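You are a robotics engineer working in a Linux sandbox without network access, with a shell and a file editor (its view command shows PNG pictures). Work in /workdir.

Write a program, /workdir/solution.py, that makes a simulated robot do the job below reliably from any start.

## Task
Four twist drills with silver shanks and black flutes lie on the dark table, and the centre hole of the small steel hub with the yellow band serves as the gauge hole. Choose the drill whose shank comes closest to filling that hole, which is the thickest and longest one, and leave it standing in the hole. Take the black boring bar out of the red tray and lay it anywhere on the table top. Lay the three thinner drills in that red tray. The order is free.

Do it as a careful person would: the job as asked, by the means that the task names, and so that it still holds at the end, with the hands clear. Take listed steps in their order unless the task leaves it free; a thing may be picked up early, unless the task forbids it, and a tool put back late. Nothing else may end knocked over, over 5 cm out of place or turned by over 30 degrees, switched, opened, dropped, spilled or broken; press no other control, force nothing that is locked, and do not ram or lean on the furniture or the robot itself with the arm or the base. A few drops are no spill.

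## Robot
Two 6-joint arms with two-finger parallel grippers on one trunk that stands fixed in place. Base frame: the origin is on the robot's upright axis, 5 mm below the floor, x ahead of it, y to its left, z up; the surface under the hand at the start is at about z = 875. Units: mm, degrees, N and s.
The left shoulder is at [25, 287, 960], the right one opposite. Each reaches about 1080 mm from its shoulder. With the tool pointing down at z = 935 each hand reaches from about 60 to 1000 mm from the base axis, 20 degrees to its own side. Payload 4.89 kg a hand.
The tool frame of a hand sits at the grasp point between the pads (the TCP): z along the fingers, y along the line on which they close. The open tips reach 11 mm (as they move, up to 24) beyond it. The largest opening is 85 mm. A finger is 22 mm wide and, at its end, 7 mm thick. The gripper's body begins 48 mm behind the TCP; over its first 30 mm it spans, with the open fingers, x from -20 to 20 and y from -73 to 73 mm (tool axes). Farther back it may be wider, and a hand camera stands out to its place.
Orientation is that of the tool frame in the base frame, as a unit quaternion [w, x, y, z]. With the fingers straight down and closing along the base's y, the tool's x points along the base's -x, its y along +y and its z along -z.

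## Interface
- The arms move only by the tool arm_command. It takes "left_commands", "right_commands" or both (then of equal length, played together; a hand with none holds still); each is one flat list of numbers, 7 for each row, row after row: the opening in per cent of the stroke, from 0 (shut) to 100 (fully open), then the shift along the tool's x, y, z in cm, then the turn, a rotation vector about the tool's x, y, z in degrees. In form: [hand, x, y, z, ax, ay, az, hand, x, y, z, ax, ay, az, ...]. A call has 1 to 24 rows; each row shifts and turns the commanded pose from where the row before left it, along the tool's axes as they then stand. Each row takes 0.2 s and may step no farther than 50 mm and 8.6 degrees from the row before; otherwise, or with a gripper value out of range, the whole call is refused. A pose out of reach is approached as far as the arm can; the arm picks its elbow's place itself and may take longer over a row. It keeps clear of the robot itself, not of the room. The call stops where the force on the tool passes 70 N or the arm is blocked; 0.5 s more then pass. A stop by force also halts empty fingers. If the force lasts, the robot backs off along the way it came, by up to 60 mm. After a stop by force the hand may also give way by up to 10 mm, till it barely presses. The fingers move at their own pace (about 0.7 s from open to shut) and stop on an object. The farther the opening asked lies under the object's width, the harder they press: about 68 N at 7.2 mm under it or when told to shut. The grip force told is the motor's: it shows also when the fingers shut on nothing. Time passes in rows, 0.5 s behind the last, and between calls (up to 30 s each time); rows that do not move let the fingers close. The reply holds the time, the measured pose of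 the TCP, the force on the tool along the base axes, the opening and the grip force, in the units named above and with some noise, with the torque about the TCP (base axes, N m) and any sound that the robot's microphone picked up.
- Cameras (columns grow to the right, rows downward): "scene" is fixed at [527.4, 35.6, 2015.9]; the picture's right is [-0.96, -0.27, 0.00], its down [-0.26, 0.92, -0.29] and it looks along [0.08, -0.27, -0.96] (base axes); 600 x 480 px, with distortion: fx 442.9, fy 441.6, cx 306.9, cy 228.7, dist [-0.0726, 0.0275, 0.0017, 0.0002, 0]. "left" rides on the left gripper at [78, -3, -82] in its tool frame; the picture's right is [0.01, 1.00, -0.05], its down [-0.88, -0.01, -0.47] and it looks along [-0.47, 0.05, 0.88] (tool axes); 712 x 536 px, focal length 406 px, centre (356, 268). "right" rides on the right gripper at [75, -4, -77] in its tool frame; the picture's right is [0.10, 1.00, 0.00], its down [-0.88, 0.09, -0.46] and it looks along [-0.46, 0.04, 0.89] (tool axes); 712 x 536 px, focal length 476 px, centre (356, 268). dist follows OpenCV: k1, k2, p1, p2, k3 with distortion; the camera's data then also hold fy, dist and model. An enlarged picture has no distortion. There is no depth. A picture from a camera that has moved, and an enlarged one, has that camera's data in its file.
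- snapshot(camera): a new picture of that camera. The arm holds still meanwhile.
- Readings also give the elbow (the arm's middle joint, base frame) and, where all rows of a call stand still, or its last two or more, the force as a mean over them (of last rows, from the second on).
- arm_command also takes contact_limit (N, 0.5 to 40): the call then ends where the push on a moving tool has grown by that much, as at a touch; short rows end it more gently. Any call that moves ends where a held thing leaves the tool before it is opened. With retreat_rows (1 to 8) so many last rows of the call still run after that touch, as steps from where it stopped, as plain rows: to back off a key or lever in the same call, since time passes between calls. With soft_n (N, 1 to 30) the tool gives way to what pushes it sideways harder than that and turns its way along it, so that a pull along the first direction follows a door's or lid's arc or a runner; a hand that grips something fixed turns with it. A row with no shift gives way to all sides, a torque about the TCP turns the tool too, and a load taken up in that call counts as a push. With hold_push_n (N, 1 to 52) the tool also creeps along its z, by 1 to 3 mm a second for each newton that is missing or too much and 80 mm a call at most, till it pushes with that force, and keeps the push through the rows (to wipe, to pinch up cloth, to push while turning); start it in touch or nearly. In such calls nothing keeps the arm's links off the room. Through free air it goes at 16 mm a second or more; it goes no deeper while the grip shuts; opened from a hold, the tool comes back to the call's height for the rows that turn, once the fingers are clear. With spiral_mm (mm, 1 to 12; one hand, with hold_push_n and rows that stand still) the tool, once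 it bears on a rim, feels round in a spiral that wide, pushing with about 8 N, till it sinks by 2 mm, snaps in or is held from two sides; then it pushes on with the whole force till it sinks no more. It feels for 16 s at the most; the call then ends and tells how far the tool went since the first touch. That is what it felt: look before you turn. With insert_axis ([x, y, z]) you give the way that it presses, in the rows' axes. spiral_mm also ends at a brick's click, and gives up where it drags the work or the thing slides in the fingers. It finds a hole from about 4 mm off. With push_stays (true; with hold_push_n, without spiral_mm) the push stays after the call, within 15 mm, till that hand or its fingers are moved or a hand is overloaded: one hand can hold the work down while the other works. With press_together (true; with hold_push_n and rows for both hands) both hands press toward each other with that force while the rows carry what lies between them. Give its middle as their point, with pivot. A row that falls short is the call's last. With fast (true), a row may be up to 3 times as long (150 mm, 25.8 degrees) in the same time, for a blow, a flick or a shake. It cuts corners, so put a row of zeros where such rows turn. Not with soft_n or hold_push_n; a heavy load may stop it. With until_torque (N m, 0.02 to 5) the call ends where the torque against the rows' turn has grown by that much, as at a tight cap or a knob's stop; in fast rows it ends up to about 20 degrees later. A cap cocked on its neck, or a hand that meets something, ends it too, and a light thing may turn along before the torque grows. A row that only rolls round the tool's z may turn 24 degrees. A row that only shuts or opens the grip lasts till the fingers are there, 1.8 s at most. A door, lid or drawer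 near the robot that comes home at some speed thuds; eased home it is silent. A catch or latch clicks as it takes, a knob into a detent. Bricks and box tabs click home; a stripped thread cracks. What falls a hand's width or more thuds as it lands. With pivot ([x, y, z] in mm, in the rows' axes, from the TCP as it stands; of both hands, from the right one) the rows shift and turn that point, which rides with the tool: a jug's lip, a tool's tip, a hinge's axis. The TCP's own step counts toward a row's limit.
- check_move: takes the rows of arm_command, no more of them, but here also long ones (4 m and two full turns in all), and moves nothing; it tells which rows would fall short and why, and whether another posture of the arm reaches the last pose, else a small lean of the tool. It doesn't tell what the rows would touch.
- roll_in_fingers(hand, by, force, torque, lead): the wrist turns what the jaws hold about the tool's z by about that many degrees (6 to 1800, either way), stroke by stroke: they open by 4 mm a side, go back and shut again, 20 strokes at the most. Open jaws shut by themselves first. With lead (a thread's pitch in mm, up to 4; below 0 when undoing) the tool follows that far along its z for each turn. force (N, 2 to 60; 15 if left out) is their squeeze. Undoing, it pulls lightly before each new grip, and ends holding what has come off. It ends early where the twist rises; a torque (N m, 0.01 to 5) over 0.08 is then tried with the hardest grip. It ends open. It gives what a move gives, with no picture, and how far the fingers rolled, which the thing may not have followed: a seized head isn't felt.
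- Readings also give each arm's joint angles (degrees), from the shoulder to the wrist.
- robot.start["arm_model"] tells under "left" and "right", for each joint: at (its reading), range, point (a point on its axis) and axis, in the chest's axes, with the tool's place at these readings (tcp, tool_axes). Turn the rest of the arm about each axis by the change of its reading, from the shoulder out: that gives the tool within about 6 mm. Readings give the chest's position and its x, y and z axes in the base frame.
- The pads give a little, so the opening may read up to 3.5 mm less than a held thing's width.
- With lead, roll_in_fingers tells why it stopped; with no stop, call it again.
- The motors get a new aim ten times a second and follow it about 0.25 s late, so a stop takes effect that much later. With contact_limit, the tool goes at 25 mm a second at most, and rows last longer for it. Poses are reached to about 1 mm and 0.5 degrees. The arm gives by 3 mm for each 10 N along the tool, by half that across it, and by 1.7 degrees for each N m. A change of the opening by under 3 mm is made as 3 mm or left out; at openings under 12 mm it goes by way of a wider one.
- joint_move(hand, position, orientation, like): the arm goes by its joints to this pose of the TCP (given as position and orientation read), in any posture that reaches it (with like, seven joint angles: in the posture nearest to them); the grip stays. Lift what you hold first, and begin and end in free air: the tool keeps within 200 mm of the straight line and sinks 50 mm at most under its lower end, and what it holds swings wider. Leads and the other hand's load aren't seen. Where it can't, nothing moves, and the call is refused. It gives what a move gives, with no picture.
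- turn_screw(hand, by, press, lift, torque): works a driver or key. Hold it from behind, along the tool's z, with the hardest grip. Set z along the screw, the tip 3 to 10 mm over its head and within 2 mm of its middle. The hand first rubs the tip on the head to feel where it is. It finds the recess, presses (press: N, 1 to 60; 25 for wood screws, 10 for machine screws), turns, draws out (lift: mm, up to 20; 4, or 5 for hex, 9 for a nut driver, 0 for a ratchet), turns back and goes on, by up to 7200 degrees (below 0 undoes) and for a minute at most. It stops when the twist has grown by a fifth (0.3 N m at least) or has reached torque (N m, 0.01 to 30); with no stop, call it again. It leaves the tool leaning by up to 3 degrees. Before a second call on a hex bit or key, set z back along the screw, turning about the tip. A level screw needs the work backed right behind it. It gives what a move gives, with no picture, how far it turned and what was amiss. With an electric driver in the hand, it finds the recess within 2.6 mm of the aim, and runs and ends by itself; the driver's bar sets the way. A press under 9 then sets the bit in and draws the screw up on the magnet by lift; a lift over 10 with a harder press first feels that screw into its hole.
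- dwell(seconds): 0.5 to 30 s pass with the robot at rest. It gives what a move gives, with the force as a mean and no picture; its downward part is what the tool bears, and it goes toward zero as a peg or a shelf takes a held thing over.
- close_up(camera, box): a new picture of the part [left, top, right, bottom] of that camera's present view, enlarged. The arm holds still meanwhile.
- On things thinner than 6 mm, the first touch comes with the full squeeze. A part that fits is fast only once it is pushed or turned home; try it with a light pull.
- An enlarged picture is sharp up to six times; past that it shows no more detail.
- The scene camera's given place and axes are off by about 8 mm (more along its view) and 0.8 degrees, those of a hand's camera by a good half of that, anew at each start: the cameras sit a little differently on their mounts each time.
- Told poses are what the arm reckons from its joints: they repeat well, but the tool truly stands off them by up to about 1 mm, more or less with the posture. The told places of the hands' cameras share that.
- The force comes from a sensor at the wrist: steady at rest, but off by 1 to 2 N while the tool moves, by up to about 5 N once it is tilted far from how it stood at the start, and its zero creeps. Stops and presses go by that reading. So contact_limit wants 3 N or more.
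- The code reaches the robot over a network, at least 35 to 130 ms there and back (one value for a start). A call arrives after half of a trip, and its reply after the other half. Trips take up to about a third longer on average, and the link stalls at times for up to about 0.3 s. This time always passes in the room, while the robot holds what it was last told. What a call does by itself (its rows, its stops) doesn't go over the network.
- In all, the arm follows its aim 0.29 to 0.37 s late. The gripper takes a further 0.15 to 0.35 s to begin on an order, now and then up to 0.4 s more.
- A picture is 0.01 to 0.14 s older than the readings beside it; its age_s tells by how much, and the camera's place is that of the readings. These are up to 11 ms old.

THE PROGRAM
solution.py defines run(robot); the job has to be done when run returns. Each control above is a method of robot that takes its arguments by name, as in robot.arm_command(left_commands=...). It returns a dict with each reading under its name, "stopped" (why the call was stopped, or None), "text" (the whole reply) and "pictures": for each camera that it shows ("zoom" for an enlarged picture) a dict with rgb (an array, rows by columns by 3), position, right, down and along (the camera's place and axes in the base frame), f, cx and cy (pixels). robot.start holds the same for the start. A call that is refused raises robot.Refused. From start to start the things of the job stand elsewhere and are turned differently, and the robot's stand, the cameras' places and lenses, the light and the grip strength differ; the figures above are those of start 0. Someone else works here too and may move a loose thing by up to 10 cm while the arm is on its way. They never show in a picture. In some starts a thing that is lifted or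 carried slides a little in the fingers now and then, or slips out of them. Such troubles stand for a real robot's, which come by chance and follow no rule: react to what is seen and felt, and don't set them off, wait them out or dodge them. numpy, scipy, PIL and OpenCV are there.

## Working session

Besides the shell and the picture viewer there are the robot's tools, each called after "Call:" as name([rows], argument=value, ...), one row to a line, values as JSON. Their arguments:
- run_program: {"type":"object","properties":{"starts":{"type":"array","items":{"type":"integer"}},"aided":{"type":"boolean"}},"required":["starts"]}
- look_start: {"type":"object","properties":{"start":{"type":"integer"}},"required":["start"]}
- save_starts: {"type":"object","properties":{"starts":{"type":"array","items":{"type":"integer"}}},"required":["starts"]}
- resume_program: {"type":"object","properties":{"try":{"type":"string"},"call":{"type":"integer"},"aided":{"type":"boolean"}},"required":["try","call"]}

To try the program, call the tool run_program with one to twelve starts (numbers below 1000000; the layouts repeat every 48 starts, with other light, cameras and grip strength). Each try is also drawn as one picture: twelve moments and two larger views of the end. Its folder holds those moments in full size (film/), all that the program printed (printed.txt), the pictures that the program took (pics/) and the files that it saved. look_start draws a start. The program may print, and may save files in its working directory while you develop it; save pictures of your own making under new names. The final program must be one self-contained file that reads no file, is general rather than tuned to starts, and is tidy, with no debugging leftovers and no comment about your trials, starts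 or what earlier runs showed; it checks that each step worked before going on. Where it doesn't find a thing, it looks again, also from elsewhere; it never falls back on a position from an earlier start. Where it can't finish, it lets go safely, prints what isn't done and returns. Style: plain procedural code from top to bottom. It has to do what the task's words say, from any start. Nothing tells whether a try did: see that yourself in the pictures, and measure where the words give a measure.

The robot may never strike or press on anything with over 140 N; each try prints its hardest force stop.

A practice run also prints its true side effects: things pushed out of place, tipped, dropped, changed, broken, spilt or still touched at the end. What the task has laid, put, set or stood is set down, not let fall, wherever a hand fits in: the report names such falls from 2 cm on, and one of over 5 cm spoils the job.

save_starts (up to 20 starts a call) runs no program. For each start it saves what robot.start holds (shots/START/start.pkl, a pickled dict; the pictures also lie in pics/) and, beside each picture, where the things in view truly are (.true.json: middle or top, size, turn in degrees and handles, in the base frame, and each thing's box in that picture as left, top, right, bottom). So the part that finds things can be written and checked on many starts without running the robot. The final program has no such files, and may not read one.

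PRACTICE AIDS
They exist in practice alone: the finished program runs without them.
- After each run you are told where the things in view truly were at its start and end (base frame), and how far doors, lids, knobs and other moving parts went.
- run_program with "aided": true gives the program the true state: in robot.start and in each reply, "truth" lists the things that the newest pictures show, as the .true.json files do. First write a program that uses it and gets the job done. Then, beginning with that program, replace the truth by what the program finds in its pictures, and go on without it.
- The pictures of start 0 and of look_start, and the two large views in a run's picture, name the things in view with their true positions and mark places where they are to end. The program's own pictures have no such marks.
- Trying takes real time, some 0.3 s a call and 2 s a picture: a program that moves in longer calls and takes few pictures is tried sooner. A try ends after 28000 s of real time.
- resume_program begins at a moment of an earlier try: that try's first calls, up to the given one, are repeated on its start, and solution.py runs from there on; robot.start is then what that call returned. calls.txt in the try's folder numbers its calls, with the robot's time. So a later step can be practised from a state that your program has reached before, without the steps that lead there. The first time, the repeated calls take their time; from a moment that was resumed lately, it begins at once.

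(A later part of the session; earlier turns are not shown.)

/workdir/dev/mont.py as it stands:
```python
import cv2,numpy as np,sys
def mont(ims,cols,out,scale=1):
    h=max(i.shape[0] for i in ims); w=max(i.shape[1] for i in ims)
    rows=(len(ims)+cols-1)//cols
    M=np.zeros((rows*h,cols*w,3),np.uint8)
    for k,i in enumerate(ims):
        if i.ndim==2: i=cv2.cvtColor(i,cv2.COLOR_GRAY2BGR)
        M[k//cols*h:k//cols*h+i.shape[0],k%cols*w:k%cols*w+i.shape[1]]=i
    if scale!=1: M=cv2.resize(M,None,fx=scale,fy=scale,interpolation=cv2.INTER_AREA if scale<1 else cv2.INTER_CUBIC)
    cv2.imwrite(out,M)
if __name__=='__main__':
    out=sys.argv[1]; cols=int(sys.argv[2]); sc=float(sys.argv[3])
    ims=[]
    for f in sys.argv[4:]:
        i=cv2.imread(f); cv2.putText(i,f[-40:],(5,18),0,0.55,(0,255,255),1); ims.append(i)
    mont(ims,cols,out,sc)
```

View /workdir/view/a.png

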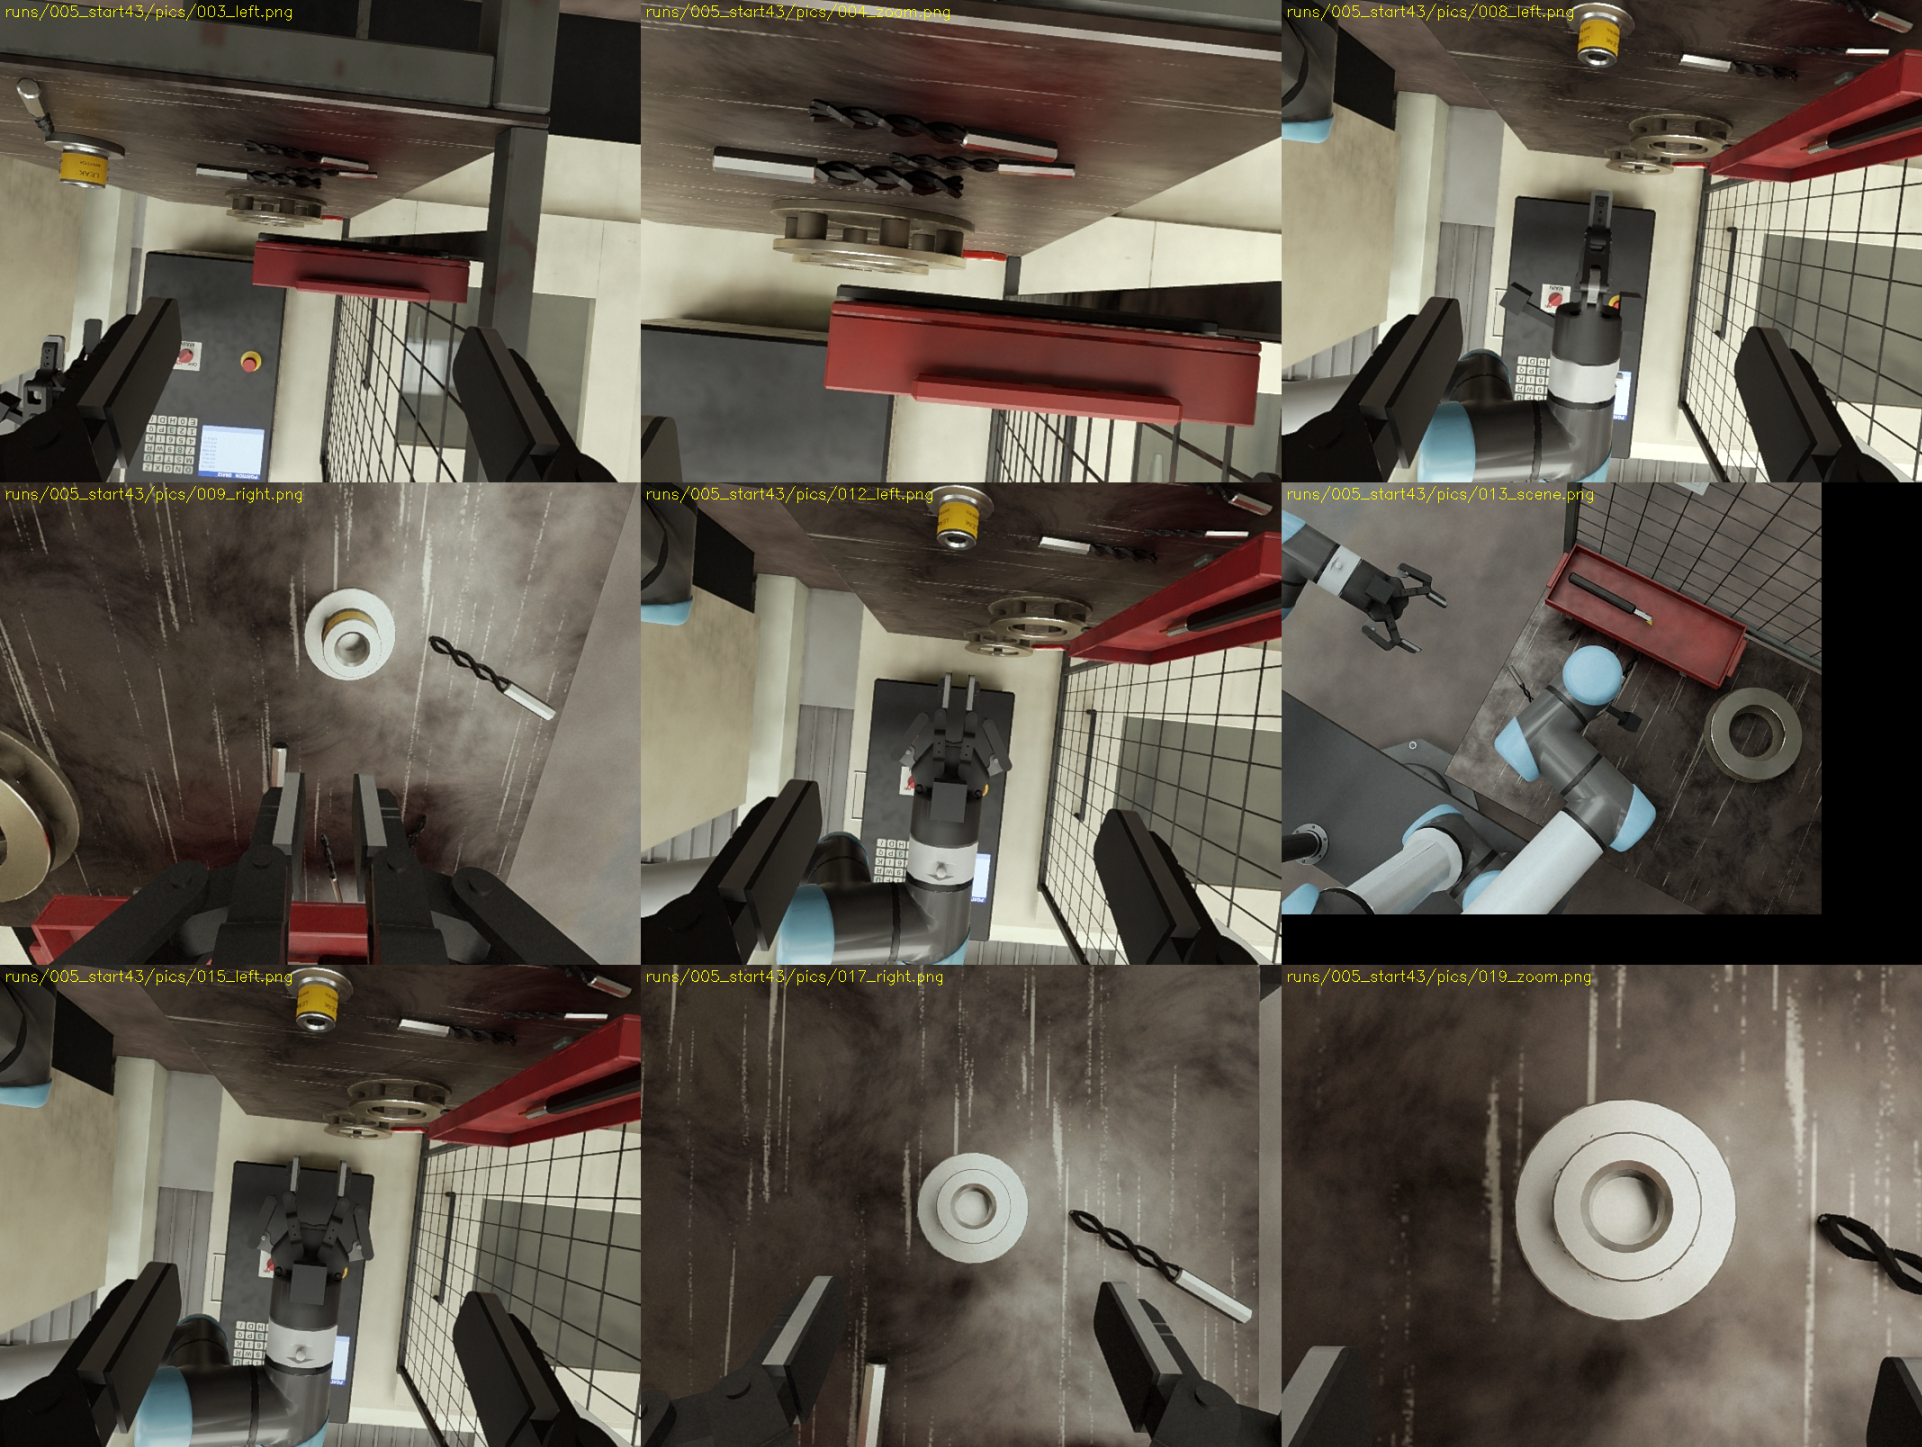

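```bash
cd /workdir; python3 dev/mont.py view/a.png 3 0.9 runs/005_start43/pics/{022_right,023_zoom,027_right,028_zoom,033_zoom,034_zoom}.png
cat > dev/vis.py <<'E'
import numpy as np, cv2, pickle, json
from scipy.spatial.transform import Rotation as Rot
from mont import mont
np.set_printoptions(precision=2,suppress=True,linewidth=200)
def proj(c,P):
    d=np.asarray(P)-c['position']; z=d@c['along']; x=d@c['right']/z; y=d@c['down']/z
    if 'dist' in c:
        k1,k2,p1,p2,k3=c['dist']; r2=x*x+y*y; k=1+k1*r2+k2*r2**2+k3*r2**3
        x,y=x*k+2*p1*x*y+p2*(r2+2*x*x),y*k+p1*(r2+2*y*y)+2*p2*x*y
    return np.stack([c['cx']+c['f']*x,c['cy']+c.get('fy',c['f'])*y],-1)
def plane(c,o,a,b,ra,rb,s=3,grid=20,gamma=0.6):
    A=np.arange(ra[0],ra[1],1/s); B=np.arange(rb[0],rb[1],1/s)
    P=o+A[None,:,None]*a+B[:,None,None]*b
    uv=proj(c,P).astype(np.float32)-0.5
    im=cv2.remap(c['rgb'][:,:,::-1],uv[...,0],uv[...,1],cv2.INTER_CUBIC)
    im=(255*(im/255.)**gamma).astype(np.uint8)
    ov=im.copy()
    for x in range(ra[0],ra[1],grid):
        cv2.line(ov,(int((x-ra[0])*s),0),(int((x-ra[0])*s),9999),(0,255,0),1); cv2.putText(im,str(x),(int((x-ra[0])*s),12),0,0.4,(0,255,255))
    for x in range(rb[0],rb[1],grid):
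        cv2.line(ov,(0,int((x-rb[0])*s)),(9999,int((x-rb[0])*s)),(0,255,0),1); cv2.putText(im,str(x),(0,int((x-rb[0])*s)),0,0.4,(0,255,255))
    return cv2.addWeighted(im,0.8,ov,0.2,0)
def pose(r,h):
    q=r[h+'_orientation']
    return np.array(r[h+'_position'],float), Rot.from_quat([q[1],q[2],q[3],q[0]]).as_matrix()
E
cd dev; python3 -c "
from vis import *
L=pickle.load(open('../runs/005_start43/log.pkl','rb'))
ims=[]
for i,ax in ((2,0),(4,1),(6,1)):
    tag,cam,box,r,st=L[i]; c=r['pictures'][cam]; p,R=pose(st,'right')
    ims.append(plane(c,p,R[:,ax],R[:,2],(-100,120),(-220,40)))
mont(ims,3,'../view/b.png',0.95)
"
```

```text
(no output)
```

View /workdir/view/a.png

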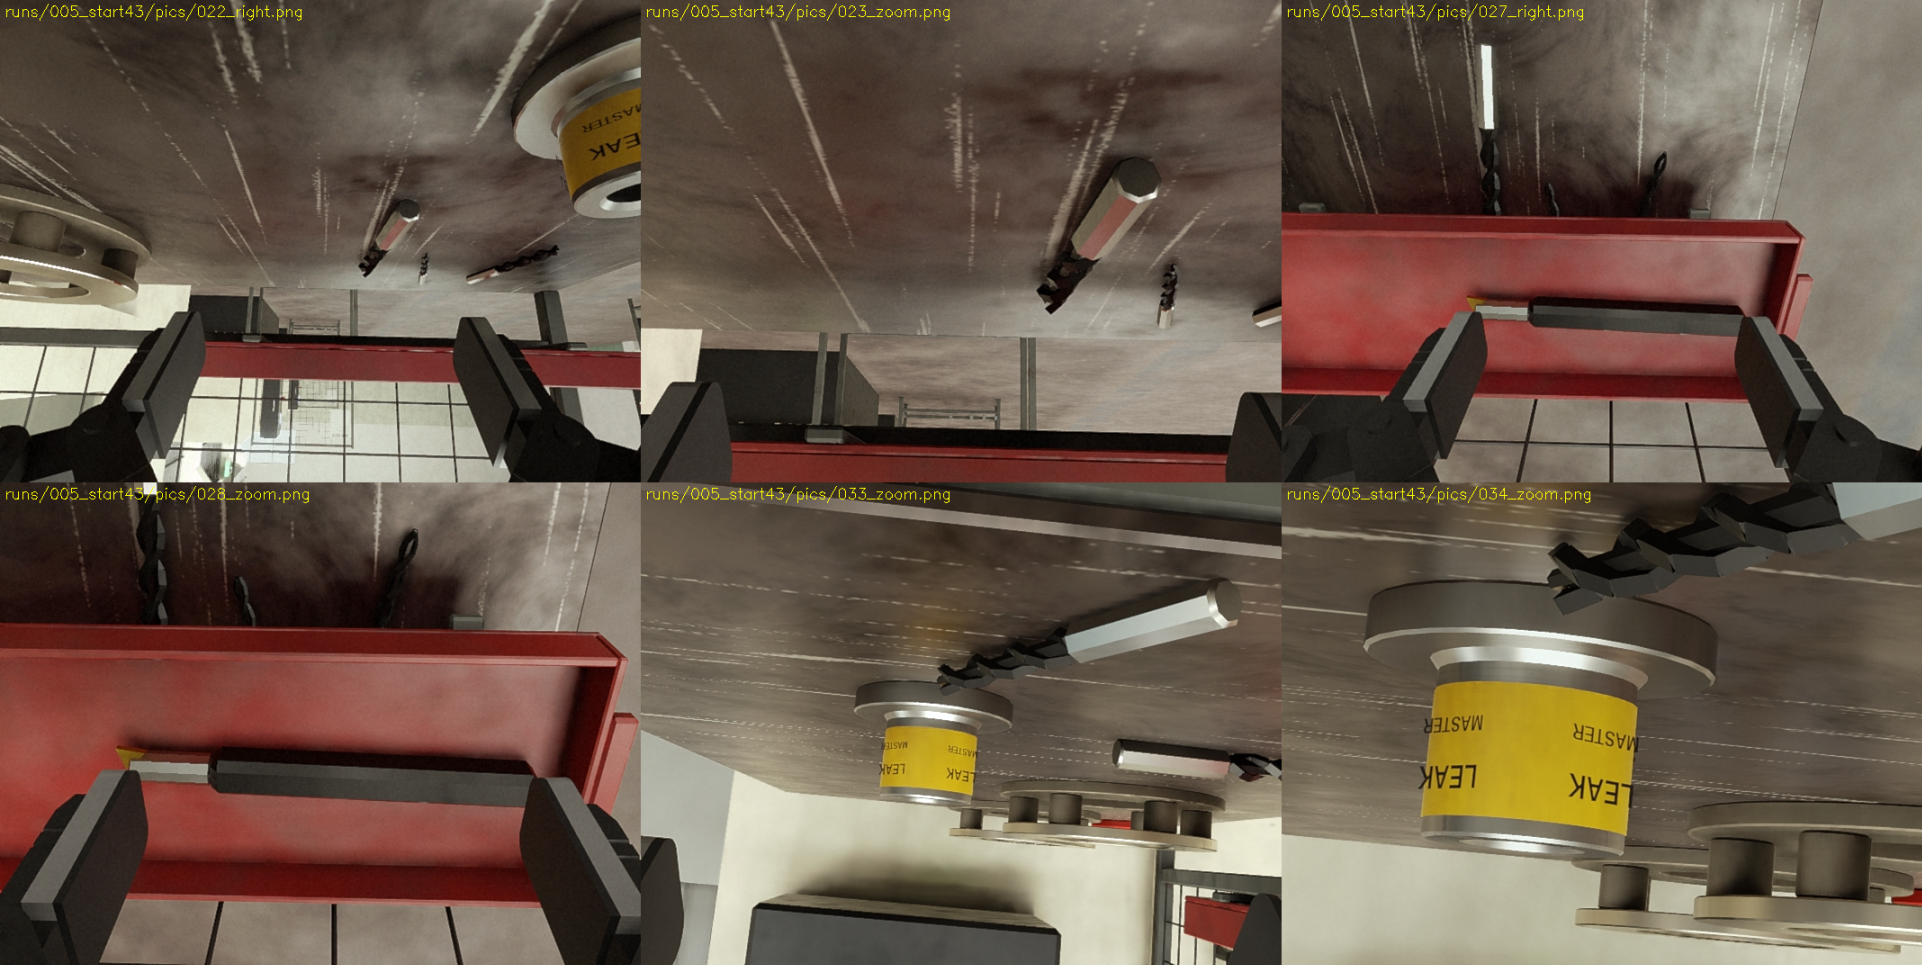

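View /workdir/view/b.png

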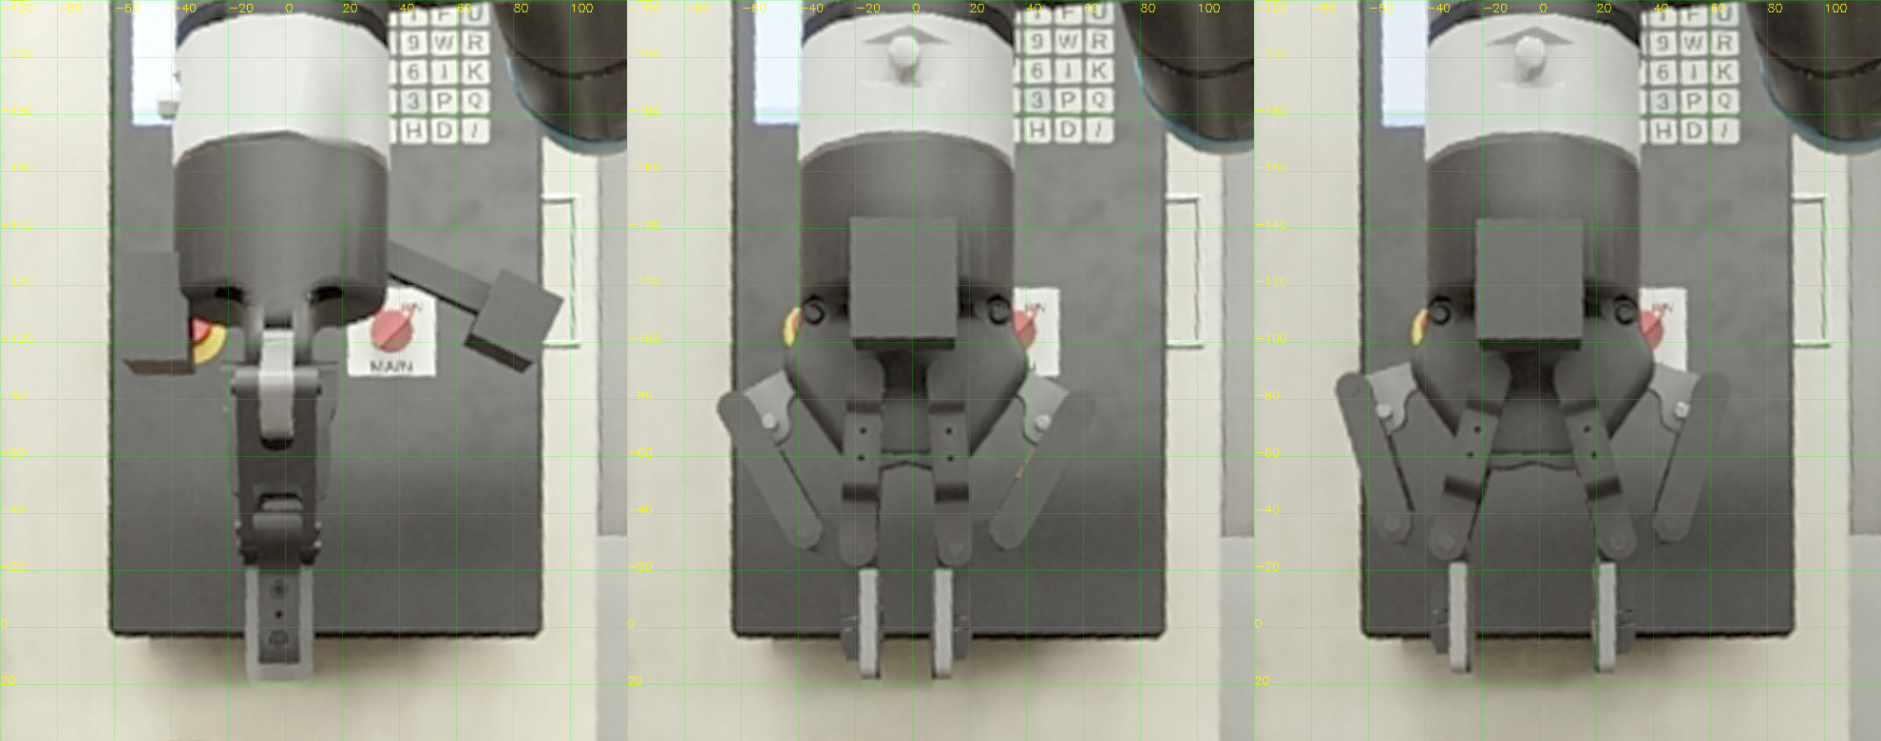

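```bash
cd /workdir/dev; cat >> vis.py <<'E'
def truth(s):
    return json.load(open(f'/workdir/shots/{s}/pics/000_scene.true.json'))['things']
def start(s):
    return pickle.load(open(f'/workdir/shots/{s}/start.pkl','rb'))
def tframe(T):
    if isinstance(T,dict): T=T['things']
    tr=[t for t in T if t['name']=='red tool tray' and 'top' in t][0]; tab=[t for t in T if t['name']=='bay 7 table'][0]
    a=np.radians(tr['yaw']); u=np.array([np.cos(a),np.sin(a),0]); o=np.array([*tr['top'][:2],tab['top'][2]])
    d=np.array(tab['top'])-o
    a=np.arctan2(d[1],d[0])-np.arctan2(-270,265)
    u=np.array([np.cos(a),np.sin(a),0])
    return o,u,np.array([-u[1],u[0],0])
Z=np.array([0,0,1.])
E
python3 -c "
from vis import *
L=pickle.load(open('../runs/005_start43/log.pkl','rb'))
ims=[]
for s in (0,4):
    o,u,v=tframe(truth(s)); c=start(s)['pictures']['scene']
    ims.append(plane(c,o,u,-v,(-400,1000),(-200,700),s=0.7,grid=100))
o,u,v=tframe(truth(43))
c=L[0][3]['pictures']['left']
ims.append(plane(c,o-190*u,v,-Z,(-160,160),(-180,40),s=3))
c=L[11][3]['pictures']['right']
ims.append(plane(c,o+109*Z,u,-v,(-240,80),(-100,120),s=3))
mont(ims,2,'../view/b.png',0.95)
"
```

```text
(no output)
```

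View /workdir/view/b.png

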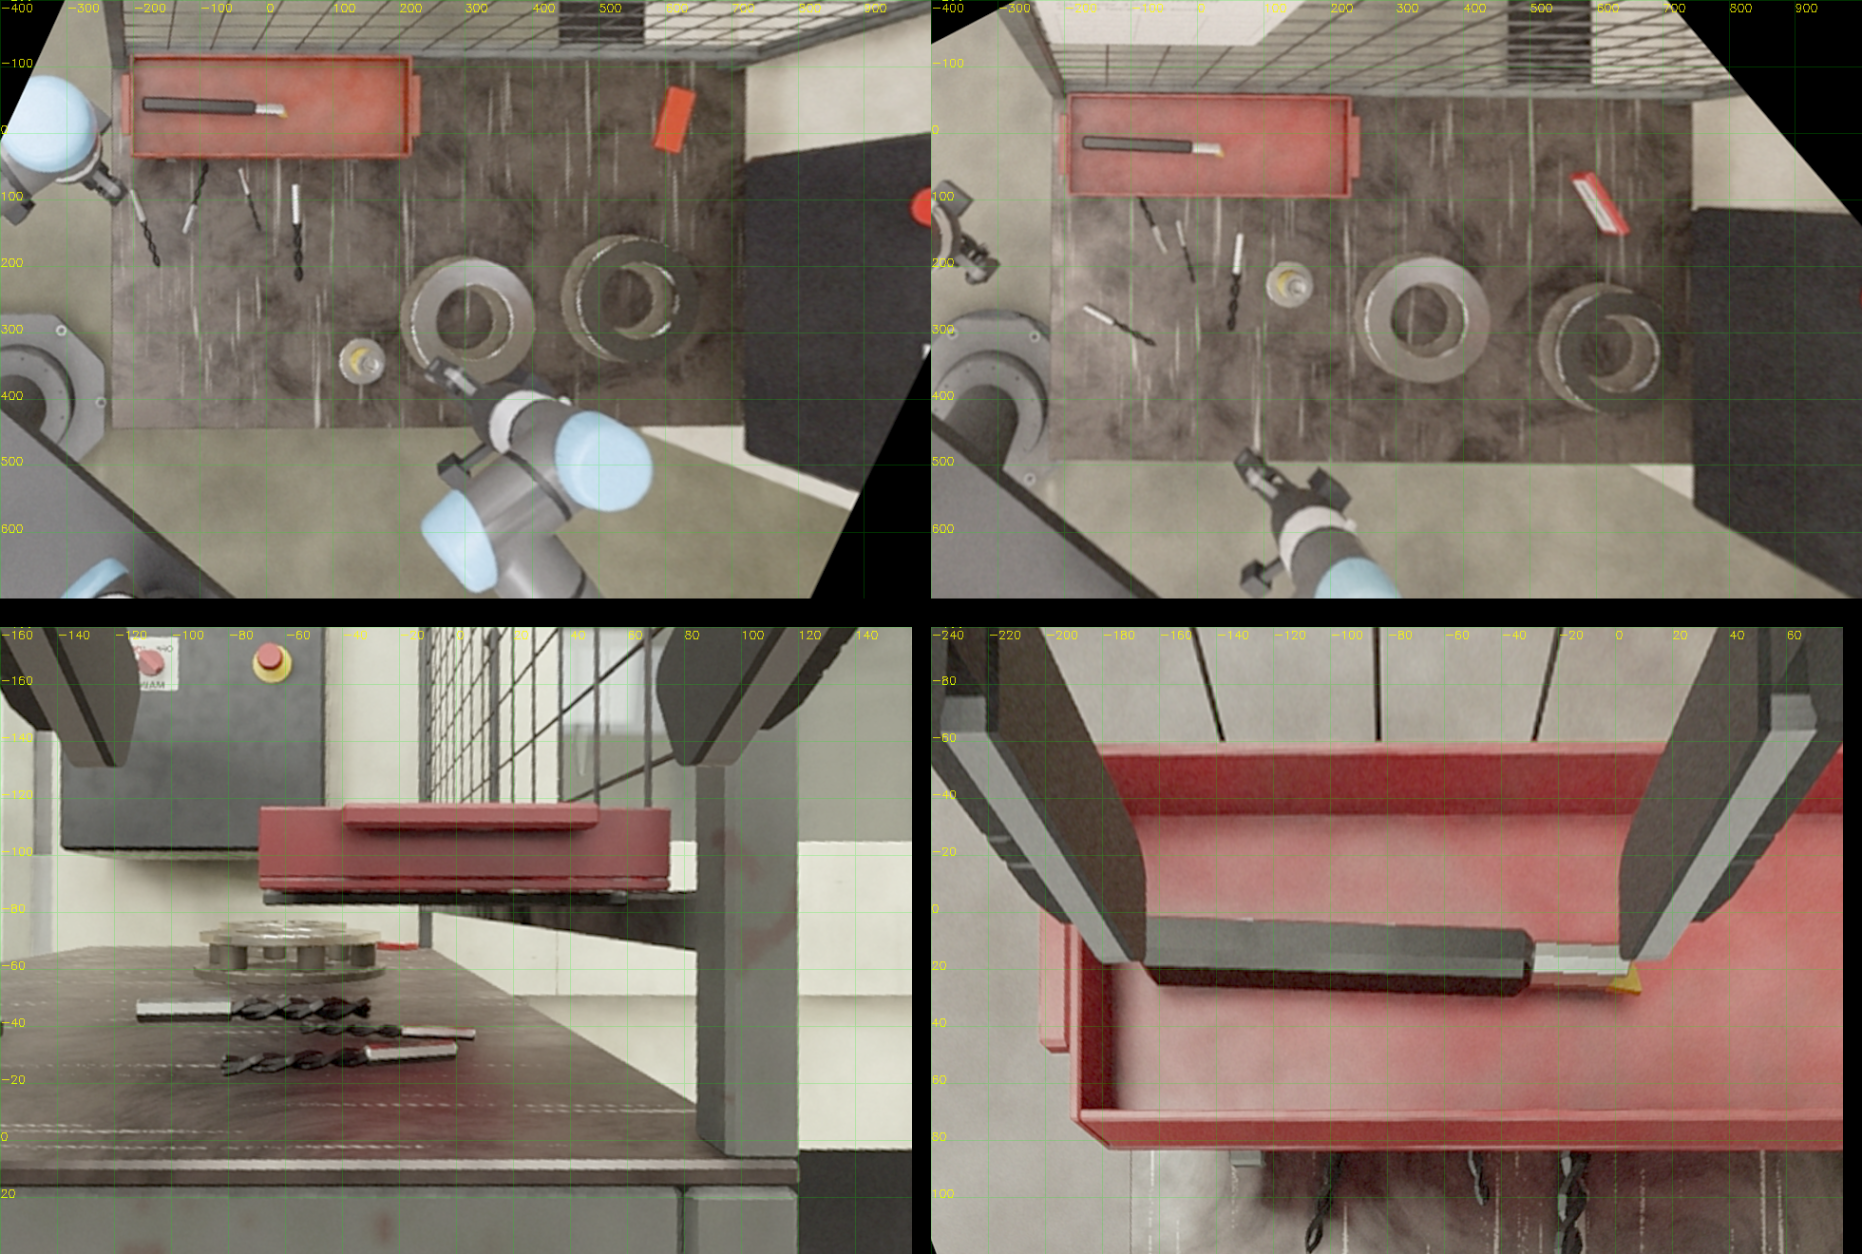

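```bash
cd /workdir; python3 dev/mont.py view/a.png 3 0.8 shots/{42,13}/pics/000_{scene,left,right}.png shots/{20,16,22}/pics/000_scene.png; python3 -c "
import pickle
for s in (42,13,14,24): print(pickle.load(open(f'shots/{s}/start.pkl','rb'))['left_joint angles'])"
```

```text
[-74.4, 5.7, 0.0, 90.1, 95.9, 90.0, -74.5]
[-36.6, -35.7, 0.0, 113.9, 78.4, 89.9, -36.6]
[32.4, 11.3, 0.0, 76.6, 87.9, 90.0, 32.3]
[32.4, 11.5, 0.0, 74.8, 86.4, 90.0, 32.5]
```

View /workdir/view/a.png

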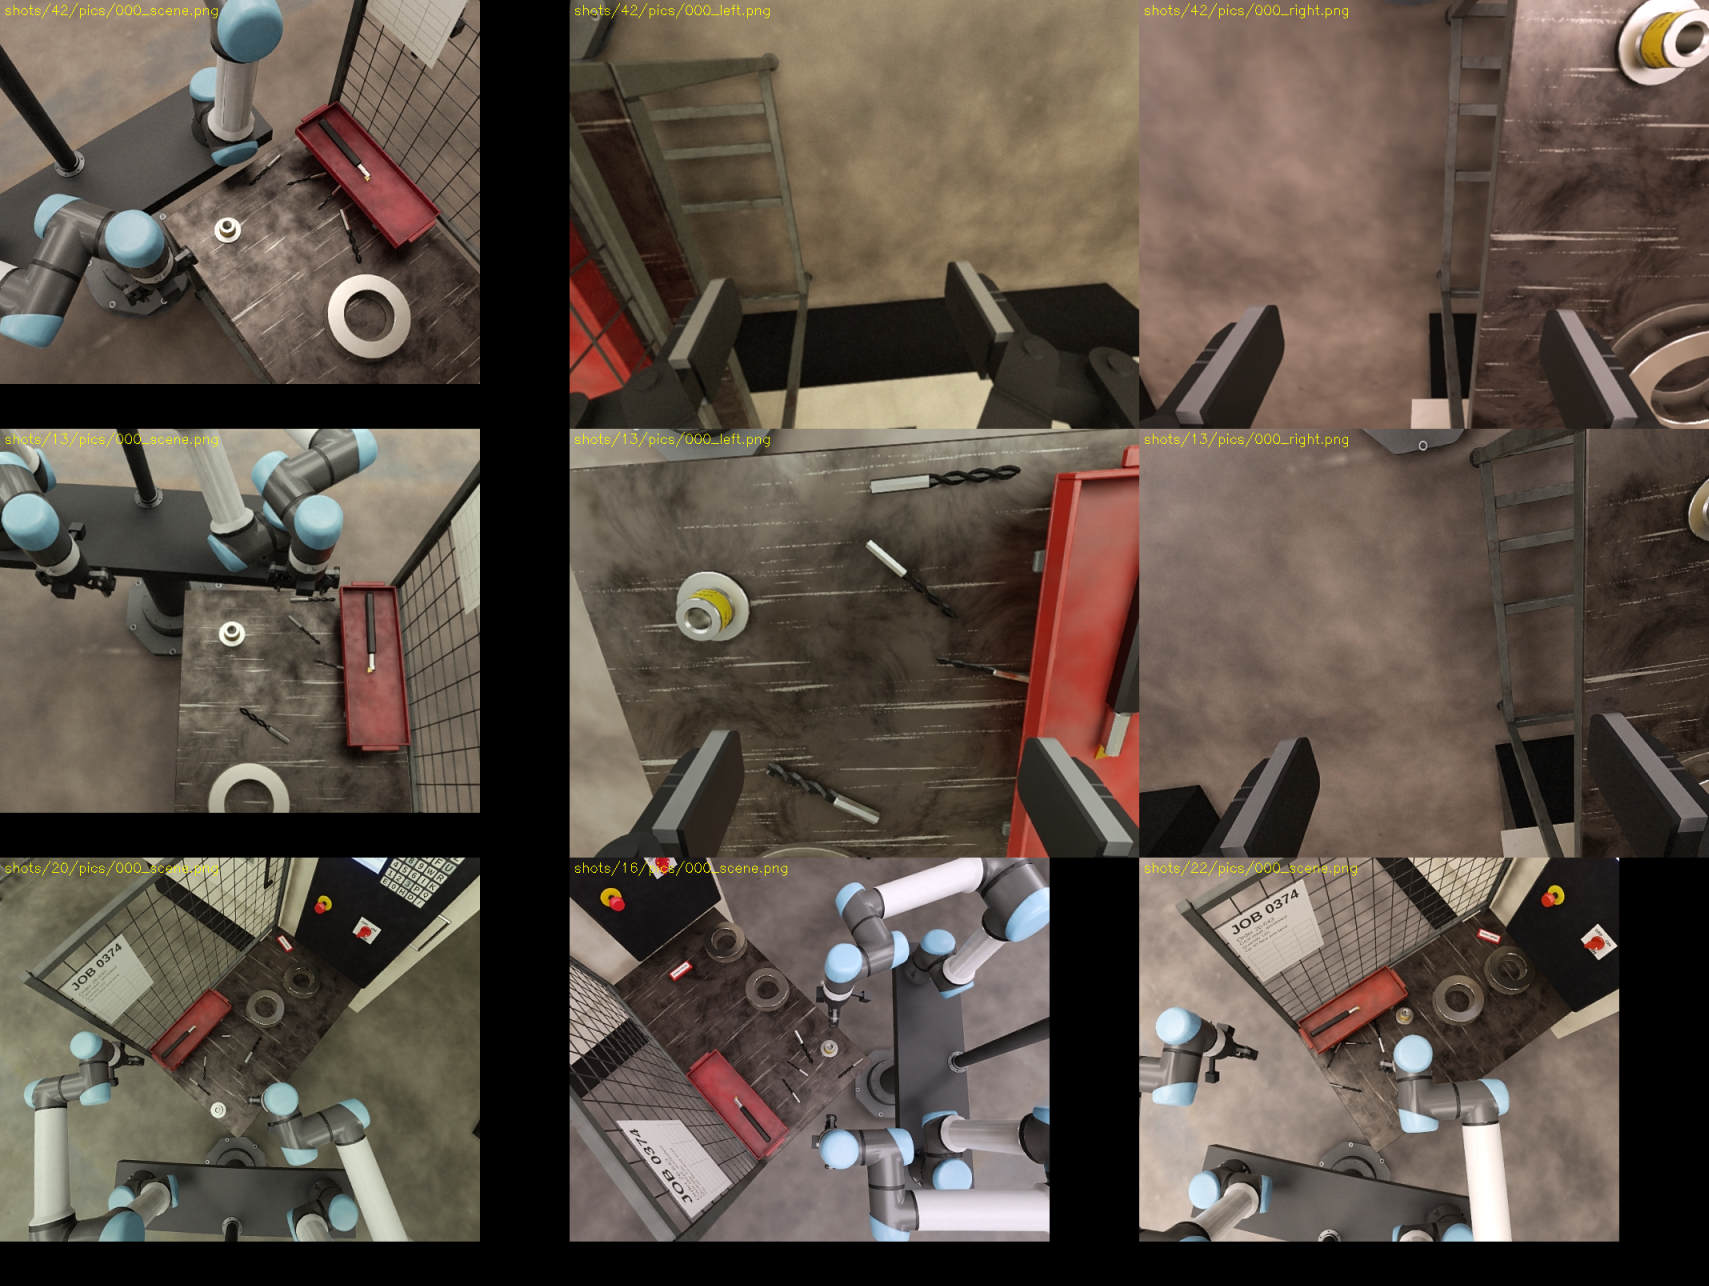

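Call:
save_starts(starts=[48,49,90,91,61,138,139,109,96,186,1002,1003])

```text
shots/48: start.pkl, pics/000_scene.true.json, pics/000_right.true.json, pics/000_left.true.json
shots/49: start.pkl, pics/000_scene.true.json, pics/000_right.true.json, pics/000_left.true.json
shots/90: start.pkl, pics/000_scene.true.json, pics/000_right.true.json, pics/000_left.true.json
shots/91: start.pkl, pics/000_scene.true.json, pics/000_right.true.json, pics/000_left.true.json
shots/61: start.pkl, pics/000_scene.true.json, pics/000_right.true.json, pics/000_left.true.json
shots/138: start.pkl, pics/000_scene.true.json, pics/000_right.true.json, pics/000_left.true.json
shots/139: start.pkl, pics/000_scene.true.json, pics/000_right.true.json, pics/000_left.true.json
shots/109: start.pkl, pics/000_scene.true.json, pics/000_right.true.json, pics/000_left.true.json
shots/96: start.pkl, pics/000_scene.true.json, pics/000_right.true.json, pics/000_left.true.json
shots/186: start.pkl, pics/000_scene.true.json, pics/000_right.true.json, pics/000_left.true.json
shots/1002: start.pkl, pics/000_scene.true.json, pics/000_right.true.json, pics/000_left.true.json
shots/1003: start.pkl, pics/000_scene.true.json, pics/000_right.true.json, pics/000_left.true.json
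```

```bash
cd /workdir/dev; python3 -c "
from vis import *
for s in (0,48,96,1,49,42,90,138,186,1002,43,91,139,1003,13,61,109):
    T=truth(s); st=start(s); c=st['pictures']['scene']
    print(s,[ (t.get('centre',t.get('top')),t['size'][0]) for t in T if t['name'] in('boring bar','leak master hub')],[ (t['centre'],t['size'][0]) for t in T if t['name']=='twist drill'][:1],st['left_position'],st['right_position'],c['position'],c['f'])
print()
for s in range(0,48,4):
    st=start(s); o,u,v=tframe(truth(s)); d=st['pictures']['scene']['position']-o
    out=[]
    for h in ('left','right'):
        p,R=pose(st,h); c=st['pictures'][h]; out+= [R.T@(c['position']-p), R.T@c['along']]
    print(s,np.array([d@u,d@v,d[2]]).round(),*out)
# fence height
ims=[]
for s in (20,22):
    o,u,v=tframe(truth(s)); c=start(s)['pictures']['scene']
    ims.append(plane(c,o+87*v,u,-Z,(-400,900),(-1100,100),s=0.6,grid=100))
mont(ims,2,'../view/b.png',0.95)
"
```

```text
0 [([726.0, 80.0, 970.0], 198.0), ([602.0, -342.0, 897.0], 70.0)] [([538.0, 39.0, 880.0], 124.0)] [538.0, 154.4, 1132.5] [631.3, -390.3, 1108.6] [ 527.4   35.6 2015.9] 442.9
48 [([726.0, 80.0, 970.0], 198.0), ([602.0, -342.0, 897.0], 70.0)] [([538.0, 39.0, 880.0], 124.0)] [543.6, 136.2, 1137.0] [559.8, -288.2, 1100.1] [ 742.5  -45.9 2054.1] 614.0
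96 [([726.0, 80.0, 970.0], 198.0), ([602.0, -342.0, 897.0], 70.0)] [([538.0, 39.0, 880.0], 124.0)] [509.5, 234.1, 1184.1] [517.0, -216.4, 1166.1] [ 799.4 -197.8 2075.8] 632.3
1 [([783.0, 135.0, 973.0], 192.0), ([834.0, -118.0, 900.0], 70.0)] [([582.0, 36.0, 883.0], 124.0)] [539.2, 323.8, 1137.6] [518.2, -213.4, 1167.0] [ 639.2 -454.3 2070.8] 614.0
49 [([783.0, 135.0, 973.0], 192.0), ([834.0, -118.0, 900.0], 70.0)] [([582.0, 36.0, 883.0], 124.0)] [605.2, 322.8, 1126.9] [530.6, -181.4, 1139.9] [ 740.2  112.2 2023.7] 423.9
42 [([390.0, 602.0, 965.0], 199.0), ([373.0, 250.0, 892.0], 70.0)] [([291.0, 428.0, 875.0], 124.0)] [331.6, 897.1, 1101.2] [471.7, 49.7, 1122.8] [ 751.5   52.4 2042.8] 607.9
90 [([390.0, 602.0, 965.0], 199.0), ([374.0, 250.0, 892.0], 70.0)] [([291.0, 428.0, 875.0], 124.0)] [326.3, 893.7, 1161.3] [472.4, 45.7, 1113.7] [ 811.9  133.3 2063.9] 601.9
138 [([390.0, 602.0, 965.0], 199.0), ([374.0, 250.0, 892.0], 70.0)] [([291.0, 428.0, 875.0], 124.0)] [314.8, 463.5, 1152.1] [470.2, 61.6, 1106.4] [ 537.4  -64.1 1988.5] 437.7
186 [([390.0, 602.0, 965.0], 199.0), ([374.0, 250.0, 892.0], 70.0)] [([291.0, 428.0, 875.0], 124.0)] [347.2, 908.8, 1147.5] [381.2, 71.5, 1189.6] [1020.1  568.2 2057.6] 595.4
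1002 [([390.0, 602.0, 965.0], 199.0), ([374.0, 250.0, 892.0], 70.0)] [([291.0, 428.0, 875.0], 124.0)] [440.9, 486.9, 1174.2] [559.7, 28.8, 1097.3] [ 781.6    9.4 2016.7] 415.5
43 [([681.0, -312.0, 968.0], 190.0), ([415.0, -362.0, 896.0], 70.0)] [([441.0, -246.0, 879.0], 124.0)] [470.4, -58.3, 1121.4] [361.8, -478.6, 1104.6] [ 282.4 -404.7 2049.1] 620.2
91 [([681.0, -312.0, 968.0], 190.0), ([415.0, -362.0, 896.0], 70.0)] [([441.0, -246.0, 879.0], 124.0)] [380.4, -76.4, 1190.6] [341.7, -444.4, 1206.5] [ 481.4 -475.5 2058.9] 497.4
139 [([681.0, -312.0, 968.0], 190.0), ([415.0, -362.0, 896.0], 70.0)] [([441.0, -246.0, 879.0], 124.0)] [471.1, -54.6, 1142.3] [548.7, -566.7, 1139.3] [  96.8 -444.  2014.9] 449.5
1003 [([681.0, -312.0, 968.0], 190.0), ([415.0, -362.0, 896.0], 70.0)] [([441.0, -246.0, 879.0], 124.0)] [474.4, -3.8, 1135.5] [504.2, -572.9, 1162.6] [ 178.5 -287.9 2029.4] 486.5
13 [([356.0, 648.0, 967.0], 197.0), ([365.0, 305.0, 894.0], 70.0)] [([250.0, 513.0, 877.0], 124.0)] [330.4, 452.8, 1143.3] [388.0, 10.5, 1184.4] [ 732.3  366.1 2075.9] 601.9
61 [([356.0, 648.0, 967.0], 197.0), ([365.0, 305.0, 894.0], 70.0)] [([250.0, 513.0, 877.0], 124.0)] [152.2, 666.5, 1169.8] [471.7, 50.6, 1152.0] [ 863.5  291.1 2054.5] 620.2
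109 [([356.0, 648.0, 967.0], 197.0), ([365.0, 305.0, 894.0], 70.0)] [([250.0, 513.0, 877.0], 124.0)] [145.6, 789.4, 1200.3] [474.1, 14.6, 1104.2] [ 885.   683.5 2049.9] 620.2

0 [-176. -180. 1141.] [ 77.8  -1.9 -81.7] [-0.47  0.05  0.88] [ 75.4  -4.4 -78.1] [-0.46  0.04  0.89]
4 [-139.  -53. 1105.] [ 83.29   4.67 -80.8 ] [-0.46 -0.05  0.89] [ 86.16  -4.3  -80.63] [-0.41 -0.01  0.91]
8 [ 326. -147. 1191.] [ 76.1  -1.8 -79.5] [-0.51 -0.05  0.86] [ 76.7  -1.2 -82.4] [-0.49  0.02  0.87]
12 [-355. -378. 1451.] [ 79.   -1.7 -79.1] [-0.5   0.05  0.86] [ 78.1    2.26 -82.8 ] [-0.39  0.07  0.92]
16 [-209. -139. 1143.] [ 78.   -1.  -79.5] [-0.44  0.    0.9 ] [ 79.6   5.7 -82.6] [-0.46  0.02  0.89]
20 [-127. -387. 1157.] [ 76.84   0.   -80.65] [-0.41  0.04  0.91] [ 81.57   5.6  -84.04] [-0.41  0.02  0.91]
24 [  81. -249. 1219.] [ 83.6   0.2 -80.8] [-0.41  0.01  0.91] [ 75.9  -2.2 -76.8] [-0.48  0.03  0.88]
28 [ 550.  -55. 1123.] [ 82.86   3.23 -78.43] [-0.41  0.    0.91] [ 84.03   2.8  -82.87] [-0.38  0.04  0.93]
32 [  72. -302. 1167.] [ 74.8   3.5 -76.6] [-0.5  -0.03  0.87] [ 79.4   3.8 -78.2] [-0.43  0.04  0.9 ]
36 [-228. -309. 1171.] [ 82.5  -4.6 -77.9] [-0.37  0.02  0.93] [ 76.74   0.23 -80.65] [-0.49 -0.01  0.87]
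40 [ 501. -144. 1140.] [ 78.1   -1.22 -82.8 ] [-0.44 -0.06  0.89] [ 83.7   -5.33 -83.81] [-0.4   0.05  0.92]
44 [ 270. -199. 1169.] [ 74.91   3.75 -76.3 ] [-0.39 -0.03  0.92] [ 82.8  -0.4 -78.4] [-0.51  0.03  0.86]
```

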